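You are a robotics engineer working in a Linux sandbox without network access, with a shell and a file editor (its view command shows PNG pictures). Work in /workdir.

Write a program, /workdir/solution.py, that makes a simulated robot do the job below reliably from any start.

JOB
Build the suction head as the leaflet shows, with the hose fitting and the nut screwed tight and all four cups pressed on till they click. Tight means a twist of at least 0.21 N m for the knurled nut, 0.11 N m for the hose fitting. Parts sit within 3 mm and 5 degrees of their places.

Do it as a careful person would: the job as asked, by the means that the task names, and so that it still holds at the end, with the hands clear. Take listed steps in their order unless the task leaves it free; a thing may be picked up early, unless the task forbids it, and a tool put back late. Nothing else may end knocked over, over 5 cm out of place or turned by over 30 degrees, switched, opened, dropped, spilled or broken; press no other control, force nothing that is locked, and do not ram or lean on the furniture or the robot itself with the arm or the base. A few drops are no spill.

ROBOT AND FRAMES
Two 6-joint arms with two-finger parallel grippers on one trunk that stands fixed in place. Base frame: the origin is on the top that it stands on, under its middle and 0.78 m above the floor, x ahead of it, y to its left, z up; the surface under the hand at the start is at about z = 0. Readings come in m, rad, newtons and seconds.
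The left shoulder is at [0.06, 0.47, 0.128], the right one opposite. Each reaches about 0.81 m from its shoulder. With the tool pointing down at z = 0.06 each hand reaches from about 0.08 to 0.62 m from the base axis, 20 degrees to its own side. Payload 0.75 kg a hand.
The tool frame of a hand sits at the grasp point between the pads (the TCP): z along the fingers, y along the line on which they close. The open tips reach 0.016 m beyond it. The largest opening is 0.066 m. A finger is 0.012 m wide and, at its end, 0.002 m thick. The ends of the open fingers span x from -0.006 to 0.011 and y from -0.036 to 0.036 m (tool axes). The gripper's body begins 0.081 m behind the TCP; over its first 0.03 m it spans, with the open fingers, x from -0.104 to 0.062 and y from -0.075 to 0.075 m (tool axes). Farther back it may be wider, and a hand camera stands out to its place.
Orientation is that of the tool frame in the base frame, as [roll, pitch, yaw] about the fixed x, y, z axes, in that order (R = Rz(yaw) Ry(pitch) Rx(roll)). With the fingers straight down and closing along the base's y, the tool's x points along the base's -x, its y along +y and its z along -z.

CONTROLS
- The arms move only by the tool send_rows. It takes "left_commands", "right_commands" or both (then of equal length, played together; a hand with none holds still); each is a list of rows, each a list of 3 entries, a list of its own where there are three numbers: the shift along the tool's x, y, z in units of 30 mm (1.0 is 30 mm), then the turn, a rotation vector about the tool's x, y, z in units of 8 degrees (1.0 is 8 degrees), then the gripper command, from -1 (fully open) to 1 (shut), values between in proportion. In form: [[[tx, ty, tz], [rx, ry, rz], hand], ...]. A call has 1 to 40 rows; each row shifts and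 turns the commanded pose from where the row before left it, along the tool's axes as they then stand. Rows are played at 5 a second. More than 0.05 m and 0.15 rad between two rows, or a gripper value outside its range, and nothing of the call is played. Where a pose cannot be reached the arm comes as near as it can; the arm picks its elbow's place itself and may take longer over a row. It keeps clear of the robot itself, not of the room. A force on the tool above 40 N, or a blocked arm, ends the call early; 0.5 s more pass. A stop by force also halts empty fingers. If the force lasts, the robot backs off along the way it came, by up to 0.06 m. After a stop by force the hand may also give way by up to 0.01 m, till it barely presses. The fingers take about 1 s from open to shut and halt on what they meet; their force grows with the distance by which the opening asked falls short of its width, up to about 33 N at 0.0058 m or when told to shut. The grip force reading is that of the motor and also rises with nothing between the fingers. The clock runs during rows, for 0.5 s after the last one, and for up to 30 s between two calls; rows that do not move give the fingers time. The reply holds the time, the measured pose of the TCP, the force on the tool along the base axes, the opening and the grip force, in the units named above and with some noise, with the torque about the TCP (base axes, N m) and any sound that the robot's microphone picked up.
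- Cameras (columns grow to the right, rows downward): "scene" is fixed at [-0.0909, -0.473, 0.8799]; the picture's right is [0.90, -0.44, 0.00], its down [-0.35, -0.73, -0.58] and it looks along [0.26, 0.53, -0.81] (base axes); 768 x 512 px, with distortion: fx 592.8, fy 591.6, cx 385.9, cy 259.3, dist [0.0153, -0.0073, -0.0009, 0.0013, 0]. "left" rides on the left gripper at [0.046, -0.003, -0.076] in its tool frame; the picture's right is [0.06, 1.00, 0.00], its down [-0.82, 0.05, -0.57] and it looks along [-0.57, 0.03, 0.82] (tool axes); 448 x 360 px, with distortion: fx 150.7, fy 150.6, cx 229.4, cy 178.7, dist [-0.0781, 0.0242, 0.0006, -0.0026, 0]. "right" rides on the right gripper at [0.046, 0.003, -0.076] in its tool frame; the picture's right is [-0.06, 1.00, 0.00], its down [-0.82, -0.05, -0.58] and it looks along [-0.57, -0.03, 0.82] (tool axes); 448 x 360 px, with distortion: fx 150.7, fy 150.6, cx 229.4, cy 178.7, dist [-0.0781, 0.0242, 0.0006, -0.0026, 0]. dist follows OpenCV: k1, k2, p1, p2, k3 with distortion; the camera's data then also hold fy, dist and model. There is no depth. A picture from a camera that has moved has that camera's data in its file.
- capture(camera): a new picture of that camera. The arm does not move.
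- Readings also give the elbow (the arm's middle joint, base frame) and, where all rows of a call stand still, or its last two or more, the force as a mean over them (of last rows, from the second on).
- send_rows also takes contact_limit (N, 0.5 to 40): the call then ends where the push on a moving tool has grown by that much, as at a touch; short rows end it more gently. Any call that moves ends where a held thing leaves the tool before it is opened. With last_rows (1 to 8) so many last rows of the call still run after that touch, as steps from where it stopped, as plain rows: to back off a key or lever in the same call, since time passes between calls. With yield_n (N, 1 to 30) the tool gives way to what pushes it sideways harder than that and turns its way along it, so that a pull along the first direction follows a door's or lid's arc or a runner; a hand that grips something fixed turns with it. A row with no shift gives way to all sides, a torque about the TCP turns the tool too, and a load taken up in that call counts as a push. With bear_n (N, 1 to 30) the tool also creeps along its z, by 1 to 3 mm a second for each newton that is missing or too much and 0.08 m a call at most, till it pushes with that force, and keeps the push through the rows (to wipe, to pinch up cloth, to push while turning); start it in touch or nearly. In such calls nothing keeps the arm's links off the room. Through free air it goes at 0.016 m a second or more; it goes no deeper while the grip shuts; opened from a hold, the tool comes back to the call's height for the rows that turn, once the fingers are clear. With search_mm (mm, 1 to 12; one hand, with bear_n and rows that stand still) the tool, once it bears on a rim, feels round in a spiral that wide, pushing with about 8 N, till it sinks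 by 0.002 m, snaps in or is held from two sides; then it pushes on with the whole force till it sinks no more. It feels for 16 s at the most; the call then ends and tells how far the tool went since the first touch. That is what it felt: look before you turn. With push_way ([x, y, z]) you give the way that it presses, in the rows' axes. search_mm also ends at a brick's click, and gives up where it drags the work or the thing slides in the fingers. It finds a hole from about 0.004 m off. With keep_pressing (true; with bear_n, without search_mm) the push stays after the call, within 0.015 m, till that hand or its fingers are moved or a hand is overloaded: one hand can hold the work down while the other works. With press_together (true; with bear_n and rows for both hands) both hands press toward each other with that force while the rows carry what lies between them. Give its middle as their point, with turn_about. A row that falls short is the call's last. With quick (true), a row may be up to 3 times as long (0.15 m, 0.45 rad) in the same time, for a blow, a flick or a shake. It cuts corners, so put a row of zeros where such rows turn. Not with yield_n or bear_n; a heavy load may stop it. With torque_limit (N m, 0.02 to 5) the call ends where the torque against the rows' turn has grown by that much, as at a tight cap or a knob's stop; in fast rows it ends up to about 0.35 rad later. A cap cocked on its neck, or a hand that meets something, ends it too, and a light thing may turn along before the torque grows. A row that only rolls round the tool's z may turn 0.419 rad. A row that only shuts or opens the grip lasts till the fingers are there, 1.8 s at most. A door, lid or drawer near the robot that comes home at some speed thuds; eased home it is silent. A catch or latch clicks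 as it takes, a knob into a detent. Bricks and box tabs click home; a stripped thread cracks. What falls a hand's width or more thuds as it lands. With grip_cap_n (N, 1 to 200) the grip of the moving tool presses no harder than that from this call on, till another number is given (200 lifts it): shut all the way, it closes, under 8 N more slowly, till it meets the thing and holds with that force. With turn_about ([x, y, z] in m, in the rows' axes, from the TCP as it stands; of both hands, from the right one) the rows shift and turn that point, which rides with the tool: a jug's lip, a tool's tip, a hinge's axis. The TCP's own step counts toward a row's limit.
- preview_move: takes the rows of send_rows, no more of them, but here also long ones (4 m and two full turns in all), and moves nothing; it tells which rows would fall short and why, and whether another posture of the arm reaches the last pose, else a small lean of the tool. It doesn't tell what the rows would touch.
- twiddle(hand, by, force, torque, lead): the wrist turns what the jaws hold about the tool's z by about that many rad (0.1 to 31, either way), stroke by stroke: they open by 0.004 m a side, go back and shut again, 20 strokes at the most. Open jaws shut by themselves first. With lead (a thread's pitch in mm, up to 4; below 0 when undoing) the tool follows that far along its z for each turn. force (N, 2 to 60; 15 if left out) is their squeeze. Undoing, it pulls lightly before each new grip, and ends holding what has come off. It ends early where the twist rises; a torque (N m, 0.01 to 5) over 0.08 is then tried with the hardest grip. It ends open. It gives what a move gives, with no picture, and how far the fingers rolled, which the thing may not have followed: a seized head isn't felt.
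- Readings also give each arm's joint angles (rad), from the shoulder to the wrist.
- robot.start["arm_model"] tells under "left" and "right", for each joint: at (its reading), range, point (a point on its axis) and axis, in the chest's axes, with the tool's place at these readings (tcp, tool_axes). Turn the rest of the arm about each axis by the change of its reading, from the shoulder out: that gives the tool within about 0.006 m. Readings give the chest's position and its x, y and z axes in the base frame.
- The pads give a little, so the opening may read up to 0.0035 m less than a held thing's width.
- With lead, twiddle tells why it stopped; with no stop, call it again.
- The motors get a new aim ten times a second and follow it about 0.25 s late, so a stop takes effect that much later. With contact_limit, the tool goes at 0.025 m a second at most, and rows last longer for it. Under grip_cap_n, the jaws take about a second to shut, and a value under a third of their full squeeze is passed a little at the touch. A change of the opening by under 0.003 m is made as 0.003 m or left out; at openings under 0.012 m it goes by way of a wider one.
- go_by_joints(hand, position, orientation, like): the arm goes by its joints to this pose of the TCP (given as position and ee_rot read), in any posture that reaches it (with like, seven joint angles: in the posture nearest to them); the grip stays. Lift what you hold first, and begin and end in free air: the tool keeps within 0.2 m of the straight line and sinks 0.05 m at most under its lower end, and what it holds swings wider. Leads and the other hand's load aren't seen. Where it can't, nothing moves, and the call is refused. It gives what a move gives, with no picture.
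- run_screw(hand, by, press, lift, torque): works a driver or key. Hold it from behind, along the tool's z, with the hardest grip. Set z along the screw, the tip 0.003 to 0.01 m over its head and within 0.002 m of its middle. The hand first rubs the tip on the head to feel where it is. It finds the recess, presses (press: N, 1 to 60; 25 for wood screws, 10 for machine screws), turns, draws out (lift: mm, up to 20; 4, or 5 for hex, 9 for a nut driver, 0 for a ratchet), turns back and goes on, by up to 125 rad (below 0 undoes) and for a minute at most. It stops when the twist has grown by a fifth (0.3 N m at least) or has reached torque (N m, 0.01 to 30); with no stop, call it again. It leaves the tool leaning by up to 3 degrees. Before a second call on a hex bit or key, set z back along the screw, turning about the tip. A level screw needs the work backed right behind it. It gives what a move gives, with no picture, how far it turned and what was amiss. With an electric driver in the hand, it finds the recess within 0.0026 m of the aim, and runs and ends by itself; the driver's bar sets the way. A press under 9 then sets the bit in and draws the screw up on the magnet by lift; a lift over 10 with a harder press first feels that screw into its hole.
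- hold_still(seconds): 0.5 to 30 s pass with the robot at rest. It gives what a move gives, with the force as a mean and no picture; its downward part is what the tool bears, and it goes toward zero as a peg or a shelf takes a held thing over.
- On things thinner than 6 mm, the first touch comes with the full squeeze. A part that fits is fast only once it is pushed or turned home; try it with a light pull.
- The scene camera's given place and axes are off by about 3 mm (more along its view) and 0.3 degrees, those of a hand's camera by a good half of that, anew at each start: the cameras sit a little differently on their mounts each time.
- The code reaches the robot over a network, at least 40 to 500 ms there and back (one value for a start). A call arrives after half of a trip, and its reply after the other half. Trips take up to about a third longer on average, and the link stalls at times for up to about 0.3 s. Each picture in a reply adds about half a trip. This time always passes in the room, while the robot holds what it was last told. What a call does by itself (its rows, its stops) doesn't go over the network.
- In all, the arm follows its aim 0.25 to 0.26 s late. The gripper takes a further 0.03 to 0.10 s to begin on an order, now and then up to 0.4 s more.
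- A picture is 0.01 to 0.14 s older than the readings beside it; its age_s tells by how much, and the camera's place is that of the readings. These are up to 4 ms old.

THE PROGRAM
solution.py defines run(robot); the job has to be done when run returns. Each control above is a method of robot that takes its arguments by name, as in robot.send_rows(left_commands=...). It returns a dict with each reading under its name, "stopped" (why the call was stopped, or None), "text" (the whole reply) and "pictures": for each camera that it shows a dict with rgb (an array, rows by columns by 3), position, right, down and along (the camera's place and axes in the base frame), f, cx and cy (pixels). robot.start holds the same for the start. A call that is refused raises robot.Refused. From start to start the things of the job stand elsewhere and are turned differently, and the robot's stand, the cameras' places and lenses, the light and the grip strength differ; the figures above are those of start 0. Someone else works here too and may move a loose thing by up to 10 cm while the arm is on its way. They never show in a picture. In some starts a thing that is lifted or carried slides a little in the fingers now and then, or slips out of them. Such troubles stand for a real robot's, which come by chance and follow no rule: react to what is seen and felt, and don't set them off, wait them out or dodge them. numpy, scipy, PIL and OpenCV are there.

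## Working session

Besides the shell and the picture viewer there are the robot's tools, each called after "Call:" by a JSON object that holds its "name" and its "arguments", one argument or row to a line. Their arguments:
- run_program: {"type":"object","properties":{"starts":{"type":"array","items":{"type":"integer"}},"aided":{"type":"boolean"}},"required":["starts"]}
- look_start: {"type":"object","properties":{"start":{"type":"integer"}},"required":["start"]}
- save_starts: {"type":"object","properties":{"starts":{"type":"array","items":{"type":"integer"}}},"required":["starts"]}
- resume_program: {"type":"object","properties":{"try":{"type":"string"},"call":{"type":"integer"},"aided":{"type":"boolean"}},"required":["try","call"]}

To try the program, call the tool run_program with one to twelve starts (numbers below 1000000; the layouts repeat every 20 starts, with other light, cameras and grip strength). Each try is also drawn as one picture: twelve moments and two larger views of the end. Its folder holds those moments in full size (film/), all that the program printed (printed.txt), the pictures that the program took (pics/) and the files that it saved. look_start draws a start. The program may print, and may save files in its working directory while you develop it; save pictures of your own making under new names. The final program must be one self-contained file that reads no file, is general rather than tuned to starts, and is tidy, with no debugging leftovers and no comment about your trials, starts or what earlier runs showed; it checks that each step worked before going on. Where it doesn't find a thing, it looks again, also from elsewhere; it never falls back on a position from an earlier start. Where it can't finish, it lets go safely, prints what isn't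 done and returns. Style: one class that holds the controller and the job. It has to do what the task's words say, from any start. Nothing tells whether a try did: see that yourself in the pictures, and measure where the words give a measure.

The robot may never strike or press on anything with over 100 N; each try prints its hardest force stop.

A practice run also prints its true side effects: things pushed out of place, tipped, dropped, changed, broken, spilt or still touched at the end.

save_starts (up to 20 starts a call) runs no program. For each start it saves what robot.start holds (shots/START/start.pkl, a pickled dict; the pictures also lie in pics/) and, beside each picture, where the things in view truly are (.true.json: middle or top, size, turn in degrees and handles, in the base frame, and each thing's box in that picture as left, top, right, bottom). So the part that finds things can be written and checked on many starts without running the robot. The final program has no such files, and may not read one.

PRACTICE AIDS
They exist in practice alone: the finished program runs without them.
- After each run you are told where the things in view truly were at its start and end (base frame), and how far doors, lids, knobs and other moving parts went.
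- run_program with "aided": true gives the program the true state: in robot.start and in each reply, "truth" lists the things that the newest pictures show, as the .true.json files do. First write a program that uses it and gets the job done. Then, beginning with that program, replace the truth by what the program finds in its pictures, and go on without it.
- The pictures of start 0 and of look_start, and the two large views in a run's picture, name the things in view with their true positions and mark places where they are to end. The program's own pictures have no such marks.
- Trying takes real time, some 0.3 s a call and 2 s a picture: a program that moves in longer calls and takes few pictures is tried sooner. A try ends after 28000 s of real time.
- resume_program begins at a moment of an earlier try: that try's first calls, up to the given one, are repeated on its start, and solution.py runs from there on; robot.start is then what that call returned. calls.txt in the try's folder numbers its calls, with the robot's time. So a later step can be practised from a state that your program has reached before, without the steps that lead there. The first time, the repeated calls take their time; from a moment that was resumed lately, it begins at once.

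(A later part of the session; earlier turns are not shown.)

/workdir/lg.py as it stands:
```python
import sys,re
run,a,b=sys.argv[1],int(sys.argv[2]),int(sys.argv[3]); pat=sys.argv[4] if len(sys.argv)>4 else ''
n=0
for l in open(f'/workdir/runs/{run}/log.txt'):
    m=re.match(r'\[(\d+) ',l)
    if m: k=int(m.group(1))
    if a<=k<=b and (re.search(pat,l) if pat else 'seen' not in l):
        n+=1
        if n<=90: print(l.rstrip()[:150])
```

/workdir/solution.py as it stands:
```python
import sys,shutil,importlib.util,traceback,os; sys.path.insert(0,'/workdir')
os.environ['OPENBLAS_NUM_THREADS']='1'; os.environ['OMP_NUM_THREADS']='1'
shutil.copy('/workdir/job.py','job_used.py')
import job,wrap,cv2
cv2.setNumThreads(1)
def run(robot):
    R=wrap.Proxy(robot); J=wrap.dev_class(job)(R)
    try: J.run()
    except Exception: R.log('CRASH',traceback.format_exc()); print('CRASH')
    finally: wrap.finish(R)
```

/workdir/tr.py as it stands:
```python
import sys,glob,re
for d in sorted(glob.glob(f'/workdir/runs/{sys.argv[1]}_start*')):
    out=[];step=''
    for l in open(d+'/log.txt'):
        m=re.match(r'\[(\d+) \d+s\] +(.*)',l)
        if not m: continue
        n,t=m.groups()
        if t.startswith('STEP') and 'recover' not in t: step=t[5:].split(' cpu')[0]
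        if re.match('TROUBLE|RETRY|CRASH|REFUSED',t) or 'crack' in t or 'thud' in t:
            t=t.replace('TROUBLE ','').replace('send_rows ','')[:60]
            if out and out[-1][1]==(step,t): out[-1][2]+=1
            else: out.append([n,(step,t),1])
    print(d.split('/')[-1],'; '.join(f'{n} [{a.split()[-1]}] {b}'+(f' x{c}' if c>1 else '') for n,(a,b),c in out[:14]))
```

Call:
{"name": "run_program", "arguments": {
  "starts": [149,153,154,155,156,157,158,159,160,163,165,169]
}}

```text
start 149: the program ran to its end; ended at 1448 s after 758 calls; force stops 2, the hardest at 40 N; side effects: none; picture: runs/041_start149/film.png
truly, at the start (base frame, m): manifold block middle [0.212, -0.016, 0.035], turned 162.0 degrees; fibre gasket middle [0.417, 0.107, 0.016], turned -90.0 degrees; clamp plate middle [0.417, -0.143, 0.018], turned -90.0 degrees; cup stem middle [0.34, 0.135, 0.034], turned 163.0 degrees; cup stem middle [0.171, 0.261, 0.008], turned 46.0 degrees; cup stem middle [0.42, 0.31, 0.034], turned -47.0 degrees; cup stem middle [0.23, -0.145, 0.034], turned 171.0 degrees; bellows cup middle [0.296, -0.165, 0.019], turned -175.0 degrees; bellows cup middle [0.466, -0.334, 0.019], turned 91.0 degrees; bellows cup middle [0.26, -0.326, 0.019], turned 34.0 degrees; bellows cup middle [0.315, -0.239, 0.019], turned -72.0 degrees; knurled nut middle [0.413, 0.242, 0.016], turned -35.0 degrees; hose fitting middle [0.363, -0.149, 0.017], turned 43.0 degrees; suction kit board middle [0.342, -0.018, 0.012], turned -90.0 degrees; suction head leaflet middle [0.575, 0.175, 0.133], turned -90.0 degrees; letter m middle [0.561, -0.088, 0.03], turned -98.0 degrees
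truly, at the end (base frame, m): manifold block middle [0.299, 0.005, 0.037], turned -100.0 degrees; fibre gasket middle [0.302, 0.019, 0.039], turned -100.0 degrees; clamp plate middle [0.302, 0.019, 0.05], turned -100.0 degrees; cup stem middle [0.295, -0.024, 0.053], turned 156.0 degrees; cup stem middle [0.31, 0.062, 0.053], turned -1.0 degrees; cup stem middle [0.317, 0.102, 0.053], turned -22.0 degrees; cup stem middle [0.288, -0.063, 0.053], turned 169.0 degrees; bellows cup middle [0.317, 0.102, 0.084], turned 165.0 degrees; bellows cup middle [0.288, -0.063, 0.084], turned 150.0 degrees; bellows cup middle [0.295, -0.024, 0.084], turned 55.0 degrees; bellows cup middle [0.31, 0.062, 0.084], turned -84.0 degrees; knurled nut middle [0.302, 0.02, 0.064], turned -146.0 degrees; hose fitting middle [0.281, -0.101, 0.047], turned -24.0 degrees; letter a middle [0.64, -0.364, 0.072], turned -11.0 degrees; letter w middle [0.659, -0.434, 0.072], turned -101.0 degrees
The suction head is built.

start 153: the program ran to its end; ended at 1344 s after 716 calls; force stops 0; side effects: none; picture: runs/041_start153/film.png
truly, at the start (base frame, m): manifold block middle [0.157, -0.031, 0.035], turned -104.0 degrees; fibre gasket middle [0.367, 0.107, 0.016], turned -90.0 degrees; clamp plate middle [0.367, -0.143, 0.018], turned -90.0 degrees; cup stem middle [0.311, 0.212, 0.034], turned -99.0 degrees; cup stem middle [0.271, -0.004, 0.034], turned 111.0 degrees; cup stem middle [0.369, 0.353, 0.008], turned 164.0 degrees; cup stem middle [0.185, 0.267, 0.034], turned -99.0 degrees; bellows cup middle [0.42, -0.175, 0.019], turned 169.0 degrees; bellows cup middle [0.245, -0.371, 0.012], turned -125.0 degrees; bellows cup middle [0.349, -0.286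, 0.019], turned 129.0 degrees; knurled nut middle [0.291, 0.265, 0.016], turned -54.0 degrees; hose fitting middle [0.177, -0.198, 0.017], turned 75.0 degrees; suction head leaflet middle [0.525, 0.175, 0.133], turned -90.0 degrees; suction kit board middle [0.292, -0.018, 0.012], turned -90.0 degrees; letter m middle [0.511, -0.088, 0.03], turned -98.0 degrees; letter r middle [0.591, -0.304, 0.072], turned -101.0 degrees
truly, at the end (base frame, m): manifold block middle [0.215, -0.023, 0.037], turned -90.0 degrees; fibre gasket middle [0.215, -0.008, 0.039], turned -90.0 degrees; clamp plate middle [0.215, -0.007, 0.05], turned -91.0 degrees; cup stem middle [0.215, -0.051, 0.053], turned -123.0 degrees; cup stem middle [0.214, -0.091, 0.053], turned 110.0 degrees; cup stem middle [0.216, 0.077, 0.053], turned -27.0 degrees; cup stem middle [0.215, 0.036, 0.053], turned -109.0 degrees; bellows cup middle [0.216, 0.077, 0.084], turned -166.0 degrees; bellows cup middle [0.214, -0.091, 0.084], turned -98.0 degrees; bellows cup middle [0.215, -0.051, 0.084], turned -15.0 degrees; bellows cup middle [0.215, 0.036, 0.084], turned 169.0 degrees; knurled nut middle [0.215, -0.008, 0.064], turned -135.0 degrees; hose fitting middle [0.214, -0.13, 0.047], turned 159.0 degrees; letter a middle [0.59, -0.364, 0.072], turned -11.0 degrees; letter w middle [0.609, -0.434, 0.072], turned -101.0 degrees; letter r middle [0.591, -0.304, 0.072], turned -101.0 degrees
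The suction head is built.

start 154: the program ran to its end; ended at 1492 s after 762 calls; force stops 0; side effects: none; picture: runs/041_start154/film.png
truly, at the start (base frame, m): manifold block middle [0.192, -0.04, 0.035], turned -170.0 degrees; fibre gasket middle [0.356, 0.061, 0.016], turned -90.0 degrees; clamp plate middle [0.357, -0.189, 0.018], turned -90.0 degrees; cup stem middle [0.226, 0.306, 0.008], turned 17.0 degrees; cup stem middle [0.173, -0.146, 0.034], turned -95.0 degrees; cup stem middle [0.364, 0.236, 0.034], turned 116.0 degrees; cup stem middle [0.298, 0.14, 0.034], turned 95.0 degrees; bellows cup middle [0.227, -0.384, 0.019], turned -20.0 degrees; bellows cup middle [0.239, -0.205, 0.019], turned -72.0 degrees; bellows cup middle [0.206, -0.303, 0.019], turned -136.0 degrees; bellows cup middle [0.431, -0.258, 0.012], turned 80.0 degrees; knurled nut middle [0.258, 0.095, 0.016], turned 56.0 degrees; hose fitting middle [0.369, -0.361, 0.017], turned -138.0 degrees; suction head leaflet middle [0.525, 0.125, 0.133], turned -90.0 degrees; suction kit board middle [0.282, -0.064, 0.012], turned -90.0 degrees; letter m middle [0.511, -0.138, 0.03], turned -98.0 degrees
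truly, at the end (base frame, m): manifold block middle [0.262, -0.01, 0.037], turned -91.0 degrees; fibre gasket middle [0.262, 0.006, 0.039], turned -91.0 degrees; clamp plate middle [0.262, 0.006, 0.05], turned -91.0 degrees; cup stem middle [0.264, 0.089, 0.053], turned 40.0 degrees; cup stem middle [0.261, -0.078, 0.053], turned -104.0 degrees; cup stem middle [0.263, 0.049, 0.053], turned 134.0 degrees; cup stem middle [0.261, -0.039, 0.053], turned 78.0 degrees; bellows cup middle [0.261, -0.078, 0.084], turned 12.0 degrees; bellows cup middle [0.264, 0.089, 0.084], turned -22.0 degrees; bellows cup middle [0.261, -0.039, 0.084], turned -121.0 degrees; bellows cup middle [0.263, 0.049, 0.084], turned -20.0 degrees; knurled nut middle [0.262, 0.005, 0.064], turned -46.0 degrees; hose fitting middle [0.26, -0.117, 0.047], turned 90.0 degrees; letter a middle [0.59, -0.414, 0.072], turned -11.0 degrees; letter w middle [0.609, -0.484, 0.072], turned -101.0 degrees; letter r middle [0.591, -0.354, 0.072], turned -101.0 degrees
The suction head is built.

start 155: the program ran to its end; ended at 1371 s after 775 calls; force stops 0; side effects: none; picture: runs/041_start155/film.png
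truly, at the start (base frame, m): manifold block middle [0.251, -0.071, 0.037], turned 88.0 degrees; fibre gasket middle [0.417, 0.107, 0.016], turned -90.0 degrees; clamp plate middle [0.417, -0.143, 0.018], turned -90.0 degrees; cup stem middle [0.443, 0.277, 0.034], turned 94.0 degrees; cup stem middle [0.227, 0.296, 0.034], turned 72.0 degrees; cup stem middle [0.353, -0.028, 0.034], turned -63.0 degrees; cup stem middle [0.371, 0.085, 0.034], turned 95.0 degrees; bellows cup middle [0.353, -0.372, 0.012], turned 169.0 degrees; bellows cup middle [0.356, -0.094, 0.019], turned -2.0 degrees; bellows cup middle [0.355, -0.227, 0.019], turned 149.0 degrees; bellows cup middle [0.396, -0.366, 0.012], turned 4.0 degrees; knurled nut middle [0.342, 0.214, 0.016], turned 5.0 degrees; hose fitting middle [0.433, -0.288, 0.017], turned -112.0 degrees; suction kit board middle [0.342, -0.018, 0.012], turned -90.0 degrees; suction head leaflet middle [0.575, 0.175, 0.133], turned -90.0 degrees; letter m middle [0.561, -0.088, 0.03], turned -98.0 degrees
truly, at the end (base frame, m): manifold block middle [0.251, -0.072, 0.037], turned 88.0 degrees; fibre gasket middle [0.25, -0.087, 0.039], turned -92.0 degrees; clamp plate middle [0.251, -0.086, 0.05], turned 88.0 degrees; cup stem middle [0.252, -0.042, 0.053], turned 100.0 degrees; cup stem middle [0.253, -0.003, 0.053], turned 48.0 degrees; cup stem middle [0.248, -0.17, 0.053], turned -63.0 degrees; cup stem middle [0.249, -0.13, 0.053], turned 90.0 degrees; bellows cup middle [0.248, -0.17, 0.084], turned 122.0 degrees; bellows cup middle [0.253, -0.003, 0.084], turned 36.0 degrees; bellows cup middle [0.252, -0.042, 0.084], turned 174.0 degrees; bellows cup middle [0.249, -0.13, 0.084], turned -46.0 degrees; knurled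 nut middle [0.25, -0.087, 0.064], turned -53.0 degrees; hose fitting middle [0.254, 0.035, 0.047], turned 163.0 degrees; letter a middle [0.64, -0.364, 0.072], turned -11.0 degrees; letter w middle [0.659, -0.434, 0.072], turned -101.0 degrees; letter r middle [0.641, -0.304, 0.072], turned -101.0 degrees
The suction head is built.

start 156: the program ran to its end; ended at 1295 s after 740 calls; force stops 0; side effects: none; picture: runs/041_start156/film.png
truly, at the start (base frame, m): manifold block middle [0.282, -0.113, 0.037], turned -90.0 degrees; fibre gasket middle [0.417, 0.057, 0.016], turned -90.0 degrees; clamp plate middle [0.417, -0.193, 0.018], turned -90.0 degrees; cup stem middle [0.229, 0.203, 0.034], turned -113.0 degrees; cup stem middle [0.351, -0.094, 0.034], turned 82.0 degrees; cup stem middle [0.348, 0.082, 0.034], turned 82.0 degrees; cup stem middle [0.348, 0.247, 0.034], turned 45.0 degrees; bellows cup middle [0.353, -0.316, 0.019], turned 174.0 degrees; bellows cup middle [0.347, -0.232, 0.019], turned 176.0 degrees; bellows cup middle [0.416, -0.351, 0.019], turned 24.0 degrees; knurled nut middle [0.28, 0.247, 0.016], turned 27.0 degrees; hose fitting middle [0.485, -0.283, 0.011], turned -31.0 degrees; suction head leaflet middle [0.575, 0.125, 0.133], turned -90.0 degrees; suction kit board middle [0.342, -0.068, 0.012], turned -90.0 degrees; letter m middle [0.561, -0.138, 0.03], turned -98.0 degrees; letter r middle [0.641, -0.354, 0.072], turned -101.0 degrees
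truly, at the end (base frame, m): manifold block middle [0.28, -0.115, 0.037], turned -90.0 degrees; fibre gasket middle [0.28, -0.1, 0.039], turned -90.0 degrees; clamp plate middle [0.281, -0.099, 0.05], turned -90.0 degrees; cup stem middle [0.28, -0.056, 0.053], turned -127.0 degrees; cup stem middle [0.28, -0.184, 0.053], turned 79.0 degrees; cup stem middle [0.28, -0.144, 0.053], turned 89.0 degrees; cup stem middle [0.279, -0.016, 0.053], turned 10.0 degrees; bellows cup middle [0.28, -0.184, 0.084], turned 24.0 degrees; bellows cup middle [0.28, -0.056, 0.084], turned -151.0 degrees; bellows cup middle [0.279, -0.016, 0.084], turned -159.0 degrees; bellows cup middle [0.28, -0.144, 0.084], turned 64.0 degrees; knurled nut middle [0.28, -0.1, 0.064], turned -66.0 degrees; hose fitting middle [0.281, -0.222, 0.047], turned 20.0 degrees; letter a middle [0.64, -0.414, 0.072], turned -11.0 degrees; letter w middle [0.659, -0.484, 0.072], turned -101.0 degrees; letter r middle [0.641, -0.354, 0.072], turned -101.0 degrees
The suction head is built.

start 157: the program ran to its end; ended at 1350 s after 708 calls; force stops 0; side effects: none; picture: runs/041_start157/film.png
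truly, at the start (base frame, m): manifold block middle [0.232, -0.063, 0.037], turned -90.0 degrees; fibre gasket middle [0.367, 0.107, 0.016], turned -90.0 degrees; clamp plate middle [0.367, -0.143, 0.018], turned -90.0 degrees; cup stem middle [0.258, 0.093, 0.034], turned 98.0 degrees; cup stem middle [0.317, -0.049, 0.034], turned 120.0 degrees; cup stem middle [0.314, -0.149, 0.034], turned 156.0 degrees; cup stem middle [0.318, 0.031, 0.034], turned 135.0 degrees; bellows cup middle [0.269, -0.262, 0.019], turned -157.0 degrees; bellows cup middle [0.406, -0.29, 0.019], turned -151.0 degrees; bellows cup middle [0.431, -0.22, 0.013], turned 50.0 degrees; bellows cup middle [0.166, -0.162, 0.019], turned 58.0 degrees; knurled nut middle [0.315, 0.307, 0.016], turned -170.0 degrees; hose fitting middle [0.239, -0.347, 0.017], turned -127.0 degrees; suction kit board middle [0.292, -0.018, 0.012], turned -90.0 degrees; letter r middle [0.591, -0.304, 0.072], turned -101.0 degrees; suction head leaflet middle [0.525, 0.175, 0.133], turned -90.0 degrees
truly, at the end (base frame, m): manifold block middle [0.231, -0.064, 0.037], turned -91.0 degrees; fibre gasket middle [0.231, -0.049, 0.039], turned -91.0 degrees; clamp plate middle [0.232, -0.05, 0.05], turned -91.0 degrees; cup stem middle [0.232, 0.034, 0.053], turned 123.0 degrees; cup stem middle [0.231, -0.093, 0.053], turned 130.0 degrees; cup stem middle [0.23, -0.133, 0.053], turned 164.0 degrees; cup stem middle [0.232, -0.006, 0.053], turned 170.0 degrees; bellows cup middle [0.231, -0.093, 0.084], turned -180.0 degrees; bellows cup middle [0.23, -0.133, 0.084], turned -106.0 degrees; bellows cup middle [0.232, -0.006, 0.084], turned 60.0 degrees; bellows cup middle [0.232, 0.034, 0.084], turned 25.0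 degrees; knurled nut middle [0.231, -0.049, 0.064], turned 155.0 degrees; hose fitting middle [0.229, -0.171, 0.047], turned -89.0 degrees; letter a middle [0.59, -0.364, 0.072], turned -11.0 degrees; letter w middle [0.609, -0.434, 0.072], turned -101.0 degrees; letter r middle [0.591, -0.304, 0.072], turned -101.0 degrees
The suction head is built.

start 158: the program ran to its end; ended at 1285 s after 732 calls; force stops 0; side effects: none; picture: runs/041_start158/film.png
truly, at the start (base frame, m): manifold block middle [0.193, -0.082, 0.035], turned -26.0 degrees; fibre gasket middle [0.367, 0.057, 0.016], turned -90.0 degrees; clamp plate middle [0.367, -0.193, 0.018], turned -90.0 degrees; cup stem middle [0.302, 0.255, 0.034], turned 89.0 degrees; cup stem middle [0.187, 0.208, 0.034], turned 127.0 degrees; cup stem middle [0.122, 0.051, 0.008], turned 92.0 degrees; cup stem middle [0.227, -0.186, 0.034], turned 64.0 degrees; bellows cup middle [0.324, -0.354, 0.019], turned -157.0 degrees; bellows cup middle [0.19, -0.381, 0.019], turned 135.0 degrees; bellows cup middle [0.194, -0.285, 0.019], turned -78.0 degrees; bellows cup middle [0.402, -0.328, 0.019], turned 148.0 degrees; knurled nut middle [0.347, 0.253, 0.016], turned 43.0 degrees; hose fitting middle [0.292, -0.191, 0.017], turned 20.0 degrees; suction kit board middle [0.292, -0.068, 0.012], turned -90.0 degrees; suction head leaflet middle [0.525, 0.125, 0.133], turned -90.0 degrees; letter m middle [0.511, -0.138, 0.03], turned -98.0 degrees
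truly, at the end (base frame, m): manifold block middle [0.272, -0.013, 0.037], turned -90.0 degrees; fibre gasket middle [0.272, 0.001, 0.039], turned -90.0 degrees; clamp plate middle [0.272, 0.002, 0.05], turned -90.0 degrees; cup stem middle [0.272, 0.085, 0.053], turned 69.0 degrees; cup stem middle [0.272, 0.045, 0.053], turned 130.0 degrees; cup stem middle [0.271, -0.083, 0.053], turned 70.0 degrees; bellows cup middle [0.271, -0.042, 0.084], turned -122.0 degrees; bellows cup middle [0.271, -0.083, 0.084], turned 156.0 degrees; bellows cup middle [0.272, 0.085, 0.084], turned -7.0 degrees; bellows cup middle [0.272, 0.045, 0.084], turned -169.0 degrees; knurled nut middle [0.272, 0.002, 0.064], turned -16.0 degrees; hose fitting middle [0.271, -0.12, 0.047], turned -30.0 degrees; letter a middle [0.59, -0.414, 0.072], turned -11.0 degrees; letter w middle [0.609, -0.484, 0.072], turned -101.0 degrees; letter r middle [0.591, -0.354, 0.072], turned -101.0 degrees; letter box middle [0.616, -0.433, 0.047], turned -102.0 degrees
The suction head is built.

start 159: the program ran to its end; ended at 1433 s after 772 calls; force stops 0; side effects: none; picture: runs/041_start159/film.png
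truly, at the start (base frame, m): manifold block middle [0.209, -0.13, 0.037], turned -70.0 degrees; fibre gasket middle [0.367, 0.057, 0.016], turned -90.0 degrees; clamp plate middle [0.367, -0.193, 0.018], turned -90.0 degrees; cup stem middle [0.204, 0.036, 0.034], turned -66.0 degrees; cup stem middle [0.18, 0.184, 0.034], turned 25.0 degrees; cup stem middle [0.166, 0.304, 0.008], turned 2.0 degrees; cup stem middle [0.252, 0.302, 0.008], turned 170.0 degrees; bellows cup middle [0.31, -0.015, 0.019], turned 65.0 degrees; bellows cup middle [0.233, -0.407, 0.013], turned -50.0 degrees; bellows cup middle [0.388, -0.396, 0.019], turned -127.0 degrees; bellows cup middle [0.315, -0.422, 0.013], turned -14.0 degrees; knurled nut middle [0.343, 0.241, 0.016], turned 170.0 degrees; hose fitting middle [0.417, -0.207, 0.017], turned 179.0 degrees; suction head leaflet middle [0.526, 0.121, 0.133], turned -90.0 degrees; suction kit board middle [0.292, -0.068, 0.012], turned -90.0 degrees; letter m middle [0.511, -0.138, 0.03], turned -98.0 degrees
truly, at the end (base frame, m): manifold block middle [0.239, -0.087, 0.037], turned -101.0 degrees; fibre gasket middle [0.241, -0.073, 0.039], turned -101.0 degrees; clamp plate middle [0.241, -0.073, 0.05], turned -101.0 degrees; cup stem middle [0.226, -0.155, 0.053], turned -81.0 degrees; cup stem middle [0.233, -0.116, 0.053], turned -12.0 degrees; cup stem middle [0.257, 0.01, 0.053], turned 99.0 degrees; cup stem middle [0.249, -0.029, 0.053], turned -11.0 degrees; bellows cup middle [0.257, 0.01, 0.084], turned 28.0 degrees; bellows cup middle [0.233, -0.116, 0.084], turned -11.0 degrees; bellows cup middle [0.249, -0.029, 0.084], turned -73.0 degrees; bellows cup middle [0.226, -0.155, 0.084], turned -69.0 degrees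; knurled nut middle [0.241, -0.072, 0.064], turned 126.0 degrees; hose fitting middle [0.219, -0.192, 0.047], turned 33.0 degrees; letter a middle [0.59, -0.414, 0.072], turned -11.0 degrees; letter w middle [0.609, -0.484, 0.072], turned -101.0 degrees; letter r middle [0.591, -0.354, 0.072], turned -101.0 degrees
The suction head is built.

start 160: the program ran to its end; ended at 1594 s after 766 calls; force stops 0; side effects: none; picture: runs/041_start160/film.png
truly, at the start (base frame, m): manifold block middle [0.228, -0.022, 0.037], turned -90.0 degrees; fibre gasket middle [0.363, 0.148, 0.016], turned -90.0 degrees; clamp plate middle [0.364, -0.102, 0.018], turned -90.0 degrees; cup stem middle [0.155, 0.266, 0.012], turned -152.0 degrees; cup stem middle [0.29, 0.349, 0.034], turned -143.0 degrees; cup stem middle [0.164, -0.005, 0.034], turned -14.0 degrees; cup stem middle [0.294, -0.024, 0.034], turned -139.0 degrees; bellows cup middle [0.307, 0.083, 0.019], turned 64.0 degrees; bellows cup middle [0.171, -0.293, 0.019], turned 78.0 degrees; bellows cup middle [0.305, -0.191, 0.019], turned -17.0 degrees; bellows cup middle [0.207, -0.175, 0.019], turned 96.0 degrees; knurled nut middle [0.276, 0.286, 0.016], turned -76.0 degrees; hose fitting middle [0.297, -0.293, 0.017], turned -164.0 degrees; suction kit board middle [0.288, 0.023, 0.012], turned -90.0 degrees; suction head leaflet middle [0.525, 0.225, 0.133], turned -90.0 degrees; letter m middle [0.511, -0.038, 0.03], turned -98.0 degrees
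truly, at the end (base frame, m): manifold block middle [0.225, -0.023, 0.037], turned -90.0 degrees; fibre gasket middle [0.225, -0.008, 0.039], turned -90.0 degrees; clamp plate middle [0.224, -0.008, 0.05], turned -90.0 degrees; cup stem middle [0.225, 0.036, 0.053], turned 162.0 degrees; cup stem middle [0.225, 0.076, 0.053], turned 102.0 degrees; cup stem middle [0.225, -0.052, 0.053], turned -25.0 degrees; cup stem middle [0.225, -0.091, 0.053], turned -124.0 degrees; bellows cup middle [0.225, 0.075, 0.084], turned 103.0 degrees; bellows cup middle [0.225, -0.091, 0.084], turned 93.0 degrees; bellows cup middle [0.225, -0.052, 0.084], turned 4.0 degrees; bellows cup middle [0.225, 0.036, 0.084], turned 104.0 degrees; knurled nut middle [0.225, -0.008, 0.064], turned 143.0 degrees; hose fitting middle [0.225, -0.13, 0.047], turned 34.0 degrees; suction head leaflet middle [0.525, 0.225, 0.133], turned -90.0 degrees; letter w middle [0.609, -0.384, 0.072], turned -101.0 degrees; letter a middle [0.59, -0.314, 0.072], turned -11.0 degrees
The suction head is built.

start 163: the program ran to its end; ended at 1229 s after 651 calls; force stops 0; side effects: none; picture: runs/041_start163/film.png
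truly, at the start (base frame, m): manifold block middle [0.232, -0.013, 0.037], turned -90.0 degrees; fibre gasket middle [0.367, 0.157, 0.016], turned -90.0 degrees; clamp plate middle [0.367, -0.093, 0.018], turned -90.0 degrees; cup stem middle [0.305, 0.164, 0.034], turned -84.0 degrees; cup stem middle [0.153, 0.15, 0.028], turned 13.0 degrees; cup stem middle [0.299, 0.354, 0.034], turned 119.0 degrees; cup stem middle [0.249, 0.349, 0.034], turned -97.0 degrees; bellows cup middle [0.185, -0.294, 0.019], turned 39.0 degrees; bellows cup middle [0.383, -0.295, 0.019], turned 39.0 degrees; bellows cup middle [0.286, -0.181, 0.019], turned -112.0 degrees; bellows cup middle [0.3, -0.105, 0.019], turned -33.0 degrees; knurled nut middle [0.169, 0.096, 0.016], turned 79.0 degrees; hose fitting middle [0.358, -0.227, 0.017], turned 145.0 degrees; suction head leaflet middle [0.525, 0.225, 0.133], turned -90.0 degrees; suction kit board middle [0.292, 0.032, 0.012], turned -90.0 degrees; letter m middle [0.511, -0.038, 0.03], turned -98.0 degrees
truly, at the end (base frame, m): manifold block middle [0.23, -0.015, 0.037], turned -91.0 degrees; fibre gasket middle [0.231, 0.0, 0.039], turned -91.0 degrees; clamp plate middle [0.232, 0.001, 0.05], turned -91.0 degrees; cup stem middle [0.229, -0.084, 0.053], turned 10.0 degrees; cup stem middle [0.233, 0.084, 0.053], turned 77.0 degrees; cup stem middle [0.232, 0.044, 0.053], turned -140.0 degrees; bellows cup middle [0.23, -0.044, 0.084], turned 53.0 degrees; bellows cup middle [0.229, -0.084, 0.084], turned 76.0 degrees; bellows cup middle [0.232, 0.044, 0.084], turned -92.0 degrees; bellows cup middle [0.233, 0.084, 0.084], turned -55.0 degrees; knurled nut middle [0.231, 0.0, 0.064], turned -12.0 degrees; hose fitting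 middle [0.228, -0.122, 0.047], turned -30.0 degrees; suction head leaflet middle [0.525, 0.225, 0.133], turned -90.0 degrees; letter w middle [0.609, -0.384, 0.072], turned -101.0 degrees; letter a middle [0.59, -0.314, 0.072], turned -11.0 degrees; letter r middle [0.591, -0.254, 0.072], turned -101.0 degrees
The suction head is built.

start 165: the program ran to its end; ended at 1563 s after 753 calls; force stops 0; side effects: none; picture: runs/041_start165/film.png
truly, at the start (base frame, m): manifold block middle [0.217, -0.044, 0.035], turned 19.0 degrees; fibre gasket middle [0.41, 0.044, 0.016], turned -90.0 degrees; clamp plate middle [0.411, -0.206, 0.018], turned -90.0 degrees; cup stem middle [0.224, 0.159, 0.034], turned 96.0 degrees; cup stem middle [0.222, 0.059, 0.034], turned -114.0 degrees; cup stem middle [0.431, 0.18, 0.034], turned -67.0 degrees; cup stem middle [0.357, 0.207, 0.034], turned 146.0 degrees; bellows cup middle [0.354, -0.293, 0.019], turned 135.0 degrees; bellows cup middle [0.3, -0.223, 0.019], turned 150.0 degrees; bellows cup middle [0.399, -0.367, 0.019], turned 12.0 degrees; bellows cup middle [0.233, -0.228, 0.019], turned 10.0 degrees; knurled nut middle [0.324, 0.125, 0.016], turned 33.0 degrees; hose fitting middle [0.447, -0.395, 0.017], turned -86.0 degrees; suction head leaflet middle [0.575, 0.125, 0.133], turned -90.0 degrees; suction kit board middle [0.335, -0.082, 0.012], turned -90.0 degrees; letter m middle [0.561, -0.138, 0.03], turned -98.0 degrees
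truly, at the end (base frame, m): manifold block middle [0.314, -0.033, 0.037], turned -91.0 degrees; fibre gasket middle [0.313, -0.018, 0.039], turned -91.0 degrees; clamp plate middle [0.314, -0.017, 0.05], turned -91.0 degrees; cup stem middle [0.313, -0.062, 0.053], turned 101.0 degrees; cup stem middle [0.313, -0.102, 0.053], turned -124.0 degrees; cup stem middle [0.314, 0.026, 0.053], turned -37.0 degrees; cup stem middle [0.315, 0.066, 0.053], turned -157.0 degrees; bellows cup middle [0.313, -0.062, 0.084], turned 166.0 degrees; bellows cup middle [0.315, 0.066, 0.084], turned 151.0 degrees; bellows cup middle [0.313, -0.102, 0.084], turned 59.0 degrees; bellows cup middle [0.314, 0.026, 0.084], turned 20.0 degrees; knurled nut middle [0.314, -0.018, 0.064], turned -19.0 degrees; hose fitting middle [0.312, -0.14, 0.047], turned 80.0 degrees; letter a middle [0.64, -0.414, 0.072], turned -11.0 degrees; letter w middle [0.659, -0.484, 0.072], turned -101.0 degrees; letter r middle [0.641, -0.354, 0.072], turned -101.0 degrees
The suction head is built.

start 169: the program ran to its end; ended at 1214 s after 646 calls; force stops 4, the hardest at 40 N; side effects: none; picture: runs/041_start169/film.png
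truly, at the start (base frame, m): manifold block middle [0.212, -0.016, 0.035], turned 162.0 degrees; fibre gasket middle [0.417, 0.107, 0.016], turned -90.0 degrees; clamp plate middle [0.417, -0.143, 0.018], turned -90.0 degrees; cup stem middle [0.34, 0.135, 0.034], turned 163.0 degrees; cup stem middle [0.171, 0.261, 0.008], turned 46.0 degrees; cup stem middle [0.42, 0.31, 0.034], turned -47.0 degrees; cup stem middle [0.23, -0.145, 0.034], turned 171.0 degrees; bellows cup middle [0.296, -0.165, 0.019], turned -174.0 degrees; bellows cup middle [0.466, -0.334, 0.019], turned 91.0 degrees; bellows cup middle [0.26, -0.326, 0.019], turned 35.0 degrees; bellows cup middle [0.315, -0.239, 0.019], turned -71.0 degrees; knurled nut middle [0.413, 0.242, 0.016], turned -35.0 degrees; hose fitting middle [0.363, -0.149, 0.017], turned 43.0 degrees; suction kit board middle [0.342, -0.018, 0.012], turned -90.0 degrees; suction head leaflet middle [0.575, 0.175, 0.133], turned -90.0 degrees; letter m middle [0.561, -0.088, 0.03], turned -98.0 degrees
truly, at the end (base frame, m): manifold block middle [0.303, -0.008, 0.037], turned -101.0 degrees; fibre gasket middle [0.306, 0.007, 0.039], turned -100.0 degrees; clamp plate middle [0.307, 0.007, 0.05], turned -100.0 degrees; cup stem middle [0.314, 0.05, 0.053], turned -179.0 degrees; cup stem middle [0.321, 0.089, 0.053], turned -22.0 degrees; cup stem middle [0.291, -0.075, 0.053], turned 180.0 degrees; bellows cup middle [0.321, 0.089, 0.084], turned 159.0 degrees; bellows cup middle [0.291, -0.075, 0.084], turned 143.0 degrees; bellows cup middle [0.298, -0.036, 0.084], turned 59.0 degrees; bellows cup middle [0.314, 0.05, 0.084], turned -67.0 degrees; knurled nut middle [0.306, 0.007, 0.064], turned -149.0 degrees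; hose fitting middle [0.284, -0.113, 0.047], turned -30.0 degrees; letter a middle [0.64, -0.364, 0.072], turned -11.0 degrees; letter w middle [0.659, -0.434, 0.072], turned -101.0 degrees
The suction head is built.
```

```bash
cd /workdir && cp final_040.py solution.py; python3 tr.py 041; grep -h "force" runs/041_start149/log.txt runs/041_start169/log.txt | cut -c1-200 | head; python3 lg.py 041_start169 28 130 | grep -v "approach\|shows\|shut" | head -50
```

```text
041_start149 403 [nut] RETRY nut 3.82; 421 [nut] RETRY nut 3.79; 444 [nut] RETRY nut 3.39; 445 [nut] the nut does not go on
041_start153 
041_start154 
041_start155 314 [plate] the plate slipped out of the fingers
041_start156 
041_start157 154 [gasket] the gasket slipped out of the fingers; 346 [plate] the plate slipped out of the fingers
041_start158 
041_start159 
041_start160 293 [stems] the block is not where it was
041_start163 47 [fitting] the right hand met something
041_start165 349 [stems] the left hand met something
041_start169 
[47 100s]    send_rows stopped in row 5 (right hand): the force on the tool passed its limit at 40 N (the readings are from after the stop) 
[49 102s]    send_rows stopped in row 4 (right hand): the force on the tool passed its limit at 40 N (the readings are from after the stop) 
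[47 98s]    send_rows stopped in row 4 (right hand): the force on the tool passed its limit at 40 N (the readings are from after the stop) 
[49 100s]    send_rows stopped in row 3 (right hand): the force on the tool passed its limit at 40 N (the readings are from after the stop) 
[51 102s]    send_rows stopped in row 4 (right hand): the force on the tool passed its limit at 40 N (the readings are from after the stop) 
[53 104s]    send_rows stopped in row 3 (right hand): the force on the tool passed its limit at 40 N (the readings are from after the stop) 
[28 39s] spot stem [345.5 134.5  22. ] 0.73 441 0.58 0
[28 39s] spot stem [ 234.1 -143.6   22. ] 0.68 429 0.46 0
[28 39s] spot stem [429.3 314.1  22. ] 0.66 103 0.39 0
[28 39s] spot stem [181.1 253.5  12. ] 0.61 107 0.26 98
[28 39s] spot stem [450.3 371.2  12. ] 0.27 -9 0.12 94
[28 39s] spot stem [175.6 210.1  50. ] 0.2 -142 0.02 88
[28 39s] spot stem [460.1 409.1  12. ] 0.15 -27 0.07 81
[28 39s] spot cup [ 320.8 -240.4   22. ] 0.83 782 0.76 0
[28 39s] spot cup [ 298.2 -166.4   34. ] 0.83 461 0.62 0
[28 39s] spot cup [ 471.6 -337.9   22. ] 0.8 261 0.53 0
[28 39s] spot cup [ 264.4 -330.7   22. ] 0.77 398 0.64 0
[28 39s] spot cup [ 292.2 -118.6   50. ] 0.23 -102 0.04 73
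[28 39s] spot cup [ 263.6 -241.8   50. ] 0.14 -92 0.07 79
[28 39s] spot cup [ 401.3 -175.5   12. ] 0.13 -50 0.08 65
[28 39s] spot nut [419.4 241.8  12. ] 0.55 217 0.61 0
[28 39s] spot nut [203.7 -50.1  12. ] 0.4 1 0.15 71
[28 39s] spot nut [276.9 113.2  12. ] 0.36 -3 0.14 46
[28 39s] spot nut [ 302.7 -181.3   12. ] 0.34 102 0.26 180
[28 39s] spot fitting [ 378.1 -138.    22. ] 0.28 49 0.21 90
[28 39s] spot fitting [348.8 -68.8  50. ] 0.06 -53 0.09 52
[29 62s] STEP lay the block ready cpu 25
[33 68s] block at [229.5 -21.7  35.9] [-1.8  0.1]
[33 68s] move block right 3.12 0.00011459665254114654 [310.8   5.   38. ]
[43 84s] take block gap 0.0559 centred by -0.51
[44 84s]    load block [-12.4  -0.1  -4.2] [-0.1 -0.3]
[45 87s] route 44 -2.89
[47 98s]    send_rows stopped in row 4 (right hand): the force on the tool passed its limit at 40 N (the readings are from after the stop)
[49 100s]    send_rows stopped in row 3 (right hand): the force on the tool passed its limit at 40 N (the readings are from after the stop)
[51 102s]    send_rows stopped in row 4 (right hand): the force on the tool passed its limit at 40 N (the readings are from after the stop)
[53 104s]    send_rows stopped in row 3 (right hand): the force on the tool passed its limit at 40 N (the readings are from after the stop)
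[56 106s]    load block [-12.1  -0.1  -5.2] [ 2.2 -0.1]
[59 110s]    load block [-12.   -0.1  -5.2] [ 2.3 -0.1]
[61 114s] line up block
[70 131s] block at [310.7   6.1  37.6] [0.7 0.5]
[71 132s] STEP put in the hose fitting cpu 27
[76 142s]    fits [(220, 0.4), (218, 0.39)]
[76 142s] inspect fitting 220 0.4 [ 353.  -159.6   17.6] [-0.7 -0.2  0.4] 91
[76 142s] move fitting right 1.42 60.0 [ 360.4 -184.3    6. ]
[86 158s] take fitting gap 0.0235 centred by 0.05942553068743051
[95 173s] line up fitting
[103 185s] inspect fitting 367 0.55 [ 359.8 -185.1    6. ] [-0.2 -0.5 -0.6] 0
[103 185s] fetch fitting right 3.19 0.00011459665254114654
[113 202s] take fitting gap 0.0206 centred by 0.24
[122 214s] line up fitting
[125 223s] shake 0 from 7.07 to 3.6 [122.8  -0.3  -3.9]
[125 223s] sunk fitting 3.6 4.5
```

```bash
cd /workdir && cat c3.py; python3 c3.py 041_start169 43 57; python3 lg.py 041_start149 385 520 | grep -v "approach\|shows\|spot" | cut -c1-120 | head -70
```

```text
import sys,pickle,numpy as np
np.set_printoptions(precision=1,suppress=True,linewidth=200)
run,a,b=sys.argv[1],int(sys.argv[2]),int(sys.argv[3])
start,calls=pickle.load(open(f'runs/{run}/calls.pkl','rb'))
for n,k,kw,r in calls:
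    if a<=n<=b:
        arm=[x for x in('left','right') if x+'_commands' in kw or kw.get('hand')==x or kw.get('camera')==x]
        if k=='capture' or not arm: print(n,k,kw); continue
        h=arm[0]; rows=kw.get(h+'_commands')
        s=np.sum([x[0] for x in rows],0)*30 if rows else ''
        print(n,k,h,len(rows or ()),s,{x:y for x,y in kw.items() if 'commands' not in x and k=='send_rows'} or '','pos',np.array(r[h+'_position'])*1000,'rot',np.degrees(r[h+'_ee_rot']),'F',np.array(r[h+'_force']),'gap',r[h+'_finger_gap'],(r['stopped'] or '')[:50],r.get('heard',''))
43 send_rows right 2 [0. 0. 0.] {'grip_cap_n': 200} pos [216.5 -20.7  30.6] rot [-179.3    0.1  163.2] F [-2.  -7.8  0. ] gap 0.0559  
44 capture {'camera': 'right'}
45 send_rows right 12 [ -0.2   0.7 -66. ]  pos [214.2 -26.3  57.7] rot [-174.6   -0.1  163.2] F [  5.5  18.2 -23.9] gap 0.0559  
46 send_rows right 40 [-149.    -1.8  -81.1]  pos [346.7  -8.8 167. ] rot [178.4  -0.5 -98.1] F [-14.4 -21.9 -17.8] gap 0.0559  
47 send_rows right 12 [  6.7  38.6 112.2]  pos [342.3 -11.2 113.7] rot [176.8  -4.1 -98. ] F [-14.8 -23.4 -15.4] gap 0.0559 stopped in row 4 (right hand): the force on the to 
48 go_by_joints right 0   pos [342.2 -12.1 111.3] rot [176.7  -4.4 -98.1] F [ 6.2  9.8 -4.5] gap 0.0559  
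49 send_rows right 7 [ 1.9 33.6 61.2]  pos [327.5 -14.8  61.5] rot [175.9  -6.8 -98.2] F [-11.2 -18.4  -9.6] gap 0.0559 stopped in row 3 (right hand): the force on the to 
50 go_by_joints right 0   pos [328.8 -16.6  58.8] rot [175.7  -7.2 -98.4] F [ 6.5  9.5 -7.5] gap 0.0559  
51 send_rows right 4 [-2.4 21.3  8.2]  pos [319.3 -18.7  33.1] rot [176.4  -6.4 -98.8] F [ -9.6 -14.9  -2.8] gap 0.0559 stopped in row 4 (right hand): the force on the to 
52 go_by_joints right 0   pos [319.3 -18.8  33.1] rot [176.4  -6.5 -98.8] F [10.5 18.2  0.4] gap 0.0559  
53 send_rows right 3 [ -4.8  15.4 -21.2]  pos [316.4 -19.6  32.3] rot [178.1  -2.6 -98.4] F [2.9 5.4 1.4] gap 0.0559 stopped in row 3 (right hand): the force on the to 
54 go_by_joints right 0   pos [316.4 -19.6  32.3] rot [178.1  -2.6 -98.4] F [ 4.3  9.4 -5. ] gap 0.0559  
55 send_rows right 3 [ -7.1  12.2 -22.4]  pos [307.  -14.6  32.6] rot [177.9  -2.6 -98. ] F [ 13.4  22.5 -16.6] gap 0.0559  
56 capture {'camera': 'right'}
57 send_rows right 6 [ 0.3 -1.2 12.1]  pos [305.5 -14.8  36.9] rot [177.8  -3.1 -98.2] F [ -5.9 -10.6 -12.6] gap 0.0559  
[388 700s]    shut 27.6
[388 700s] take nut gap 0.0276 centred by -1.82
[397 713s] line up nut
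[400 722s] shake 0 from 11.6 to 11.49 [ 0.5 -0.2 27.5]
[401 726s] shake 1 from 11.49 to 11.28 [ 0.6 -0.2 27.3]
[402 731s] shake 2 from 11.28 to 11.17 [ 0.7 -0.2 27.2]
[403 736s] shake 3 from 11.17 to 10.82 [ 0.8 -0.1 26.8]
[403 736s] sunk nut 10.82 7.0
[403 736s] RETRY nut 3.82
[411 747s] line up nut
[413 754s] shake 0 from 17.28 to 19.22 [-0.2 -0.6 35.2]
[414 758s] shake 1 from 19.22 to 19.47 [ 0.2 -0.2 35.5]
[415 763s] shake 2 from 19.47 to 16.02 [-0.2 -1.4 32. ]
[418 771s] shake 0 from 13.85 to 13.99 [ 0.6 -0.1 30. ]
[419 776s] shake 1 from 13.99 to 13.51 [ 0.4 -0.3 29.5]
[420 781s] shake 2 from 13.51 to 12.01 [-0.  -0.6 28. ]
[421 785s] shake 3 from 12.01 to 10.79 [ 0.3 -0.5 26.8]
[421 785s] sunk nut 10.79 7.0
[421 785s] RETRY nut 3.79
[429 796s] line up nut
[431 803s] shake 0 from 13.98 to 14.75 [-1.3 -0.6 30.8]
[432 808s] shake 1 from 14.75 to 17.78 [-2.1  2.2 33.8]
[433 812s] shake 2 from 17.78 to 16.13 [ 0.2  0.1 32.1]
[435 819s] shake 0 from 16.13 to 18.55 [ 0.5  0.5 34.6]
[436 824s] shake 1 from 18.55 to 18.33 [-1.   0.2 34.3]
[437 828s] shake 2 from 18.33 to 16.42 [ 0.9 -0.1 32.4]
[439 835s] shake 0 from 16.42 to 17.63 [-0.4  0.1 33.6]
[440 840s] shake 1 from 17.63 to 17.23 [-0.2  0.3 33.2]
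[441 844s] shake 2 from 17.23 to 12.54 [-1.4 -1.3 28.5]
[444 853s] shake 0 from 10.37 to 10.39 [-0.9 -1.3 26.4]
[444 853s] sunk nut 10.39 7.0
[444 853s] RETRY nut 3.39
[445 855s] TROUBLE the nut does not go on
[446 856s] STEP recover cpu 48
[454 869s] line up nut
[486 917s] STEP put on the nut cpu 53
[490 922s] inspect nut 222 0.58 [418.  238.5   6. ] [ 0.3  0.3 -0.4] 0
[490 922s] fetch nut left 3.11 0.00011459665254114654
[500 940s]    shut 27.6
[500 940s] take nut gap 0.0276 centred by -0.31
[509 953s] line up nut
[512 962s] shake 0 from 11.74 to 11.54 [-0.1 -0.1 27.5]
[513 966s] shake 1 from 11.54 to 10.74 [-0.2  0.2 26.7]
[514 971s] shake 2 from 10.74 to 9.54 [-0.1  0.2 25.5]
[514 971s] sunk nut 9.54 7.0
[520 981s] STEP tighten the nut cpu 55
```

```bash
cd /workdir && for k in nut fitting stem cup plate gasket; do echo -n "$k: "; grep -h "sunk $k" runs/034*/log.txt runs/041*/log.txt runs/039*/log.txt | awk '{printf "%.0f\n", $5-$6}' | sort -n | uniq -c | awk '{printf "%s×%s ", $2,$1}'; echo; done; python3 lg.py 041_start149 514 570 stroke | cut -c1-110; python3 lg.py 041_start160 280 345 | grep -v "approach\|spot" | cut -c1-130 | head -24;  python3 lg.py 041_start165 325 352 | grep -v "spot" | cut -c1-130; python3 c3.py 041_start165 343 350
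```

```text
nut: -6×1 -4×1 -3×1 -1×2 -0×3 0×3 1×22 2×7 3×4 4×2 
fitting: -2×1 -1×13 -0×15 0×5 1×2 3×1 
stem: -1×3 -0×17 0×49 1×48 2×13 3×7 4×2 12×1 16×1 
cup: -3×1 -1×2 -0×13 0×40 1×70 2×2 12×1 
plate: -1×3 -0×10 0×11 1×11 
gasket: -3×1 -2×1 -1×10 -0×9 0×9 1×3 2×1 
[532 1010s] stroke False False turned 4.54 total 6.02 twist 0.09 gap 0.0277 [-4.3 -4.6 43.5]
[536 1029s] stroke False False turned 5.23 total 11.26 twist 0.03 gap 0.0287 [-3.4 -2.7 42.6]
[540 1048s] stroke False False turned 5.23 total 16.48 twist 0.04 gap 0.0287 [-3.1 -2.  42. ]
[544 1065s] stroke False False turned 5.23 total 21.71 twist 0.07 gap 0.0276 [-3.4 -2.6 41.3]
[548 1084s] stroke False False turned 5.24 total 26.95 twist 0.08 gap 0.0286 [-3.3 -2.6 40.7]
[552 1105s] stroke False False turned 5.23 total 32.18 twist 0.04 gap 0.0288 [-3.1 -1.7 39.7]
[556 1125s] stroke False False turned 5.23 total 37.41 twist 0.04 gap 0.0277 [-3.3 -2.4 38.8]
[560 1134s] stroke False True turned 0.98 total 38.39 twist -0.25 gap 0.0277 [-2.9 -2.7 39.3]
[565 1147s] stroke True True turned 0.45 total 38.84 twist -0.13 gap 0.028 [-3.9 -2.1 38.9]
[281 623s]    shows stem 334 0.45 [-0.7  0.2  1.3]
[284 628s]    shows stem 436 0.42 [-0.9 -0.2  1.3]
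[289 637s]    shut 8.4
[289 637s] take stem gap 0.0084 centred by -0.8
[293 642s]    refit block 80.0 0.64
[293 642s] TROUBLE the block is not where it was
[294 644s] STEP recover cpu 48
[302 659s] line up stem
[333 709s]    shows nut 381 0.46 [ 1.1  0.8 -2. ]
[333 709s]    shows cup 743 0.47 [ 0.7 -0.7 -1.5]
[333 709s]    shows cup 1044 0.56 [ 0.2 -0.1 -0.5]
[333 709s]    shows cup 500 0.6 [ 0.7 -1.6 -0.3]
[333 709s]    shows stem 739 0.37 [1.1 1.2 0.1]
[333 709s]    shows cup 1225 0.73 [ 0.8 -0.3 -0.7]
[334 711s] STEP put in the stems cpu 50
[338 717s] inspect stem 258 0.4 [292.5 350.    7. ] [ 2.1 -0.   1.6] 0
[338 717s] fetch stem left 3.14 0.00011459665254114654
[340 722s]    shows stem 331 0.44 [-1.6  0.5  0.3]
[343 726s]    shows stem 429 0.43 [-2.   0.4  1. ]
[325 661s]    shows stem 328 0.66 [ 0.3 -0.3  1. ]
[326 663s] STEP put in the stems cpu 43
[330 668s] inspect stem 296 0.44 [348.1 210.8   6. ] [ 0.4  0.4 -0.2] 0
[330 668s] fetch stem left 3.2 0.00011459665254114654
[332 672s]    shows stem 325 0.44 [ 0.  -0.3  0.8]
[334 676s]    approach left 14 [-2.4 -0.1 -1.2]
[335 676s]    shows stem 426 0.4 [-0.5  0.1  0.9]
[338 683s]    approach left 0 [-0.1 -0.   0.4]
[340 686s]    shut 8.5
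[340 686s] take stem gap 0.0085 centred by -0.55
[346 695s]    approach left 24.0 [-2.6  0.6 -4.3]
[349 700s] TROUBLE the left hand met something
[350 701s] STEP recover cpu 44
343 send_rows left 8 [ -74.8 -131.1  -14.3]  pos [316.2  51.6 114.8] rot [178.6   3.2 122.5] F [-0.4  0.5  3.5] gap 0.0085  
344 capture {'camera': 'left'}
345 send_rows left 6 [ 1.  -0.3 12.1]  pos [315.1  53.4 101.6] rot [178.6   3.3 122.4] F [ 0.3 -2.6  3.1] gap 0.0085  
346 send_rows left 6 [ 2.3 -1.7  8.3]  pos [314.   54.1  95.8] rot [178.6   3.6 122.4] F [ 5.1 -8.5 11.1] gap 0.0085  
347 capture {'camera': 'left'}
348 send_rows left 6 [ 1.7 -1.4  6.1]  pos [313.6  53.8  95.8] rot [178.3   4.  122.4] F [-0.1  2.  10.3] gap 0.0085  
349 send_rows left 6 [ 1.6 -1.2  7.1]  pos [313.5  53.5  95.5] rot [178.3   4.  122.2] F [-1.   3.8 15.8] gap 0.0085  
350 hold_still {'seconds': 0.5}
```

```bash
cd /workdir && grep -h "TROUBLE" runs/029*/log.txt runs/03[0-4]*/log.txt runs/041*/log.txt | sed 's/.*TROUBLE //' | cut -c1-50 | sort | uniq -c | sort -rn | head -24; ls -d runs/029* runs/03[0-4]* runs/041* | wc -l; python3 c3.py 041_start163 41 48; python3 lg.py 041_start163 36 50 | cut -c1-130
```

```text
     26 the right hand met something
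     25 the stem cannot be taken
     14 the fitting cannot be taken
     13 the right arm was stopped on its way
     12 the plate cannot be brought to its place
      9 the fitting is not where it was
      8 no free way for the left arm
      6 the gasket slipped out of the fingers
      5 the fitting slipped out of the fingers
      5 no free way for the right arm
      5 draw back there is no place for the plate
      4 lay on the clamp plate there is no place for the p
      3 the stem cannot be brought to its place
      3 the plate slipped out of the fingers
      3 the fitting is not in the fingers (0.0)
      3 lay on the gasket the gasket does not go on
      2 the stem slipped out of the fingers
      2 the plate is not down
      2 the gasket is not in the fingers (0.0)
      2 the block is not where it was
      2 lay on the gasket something is under the left hand
      2 lay on the clamp plate the plate does not go on
      1 the stem is not in the fingers (0.0145)
      1 the nut does not go on
54
41 capture {'camera': 'right'}
42 send_rows right 6 [-12.5  -0.4  15.6]  pos [ 348.9 -214.6   48.3] rot [-176.3  -38.2  -41.5] F [1.5 2.3 5.3] gap 0.04  
43 send_rows right 6 [-6.9  1.4  8. ]  pos [ 348.7 -214.4   38.2] rot [-176.8  -38.5  -41. ] F [ 0.3 -0.7  3.7] gap 0.04  
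44 capture {'camera': 'right'}
45 send_rows right 6 [-4.9  1.2  5.6]  pos [ 347.8 -214.4   30.1] rot [-176.7  -38.5  -40.9] F [1.  1.6 4.6] gap 0.04  
46 send_rows right 6 [-2.3  0.7  3.1]  pos [ 348.2 -214.3   28.5] rot [-176.5  -38.5  -40.8] F [ 1.6  1.9 11.6] gap 0.04  
47 send_rows right 6 [-2.7  0.9  3.3]  pos [ 348.4 -214.    28.8] rot [-176.5  -38.6  -40.7] F [-1.2 -1.5 18.7] gap 0.04  
48 hold_still {'seconds': 0.5}
[39 81s]    fits [(192, 0.37), (187, 0.37)]
[39 81s] inspect fitting 192 0.37 [ 367.7 -236.2   16.4] [0.1 0.7 0.9] 89
[39 81s] move fitting right 1.22 50.0 [ 318.5 -221.7    6. ]
[41 87s]    shows fitting 347 0.44 [ 0.3  0.2 -0.5]
[43 91s]    approach right 14 [-1.2 -1.1 -1. ]
[44 91s]    shows fitting 437 0.48 [ 0.3  0.1 -0.8]
[47 97s] TROUBLE the right hand met something
[48 98s] STEP recover cpu 28
```

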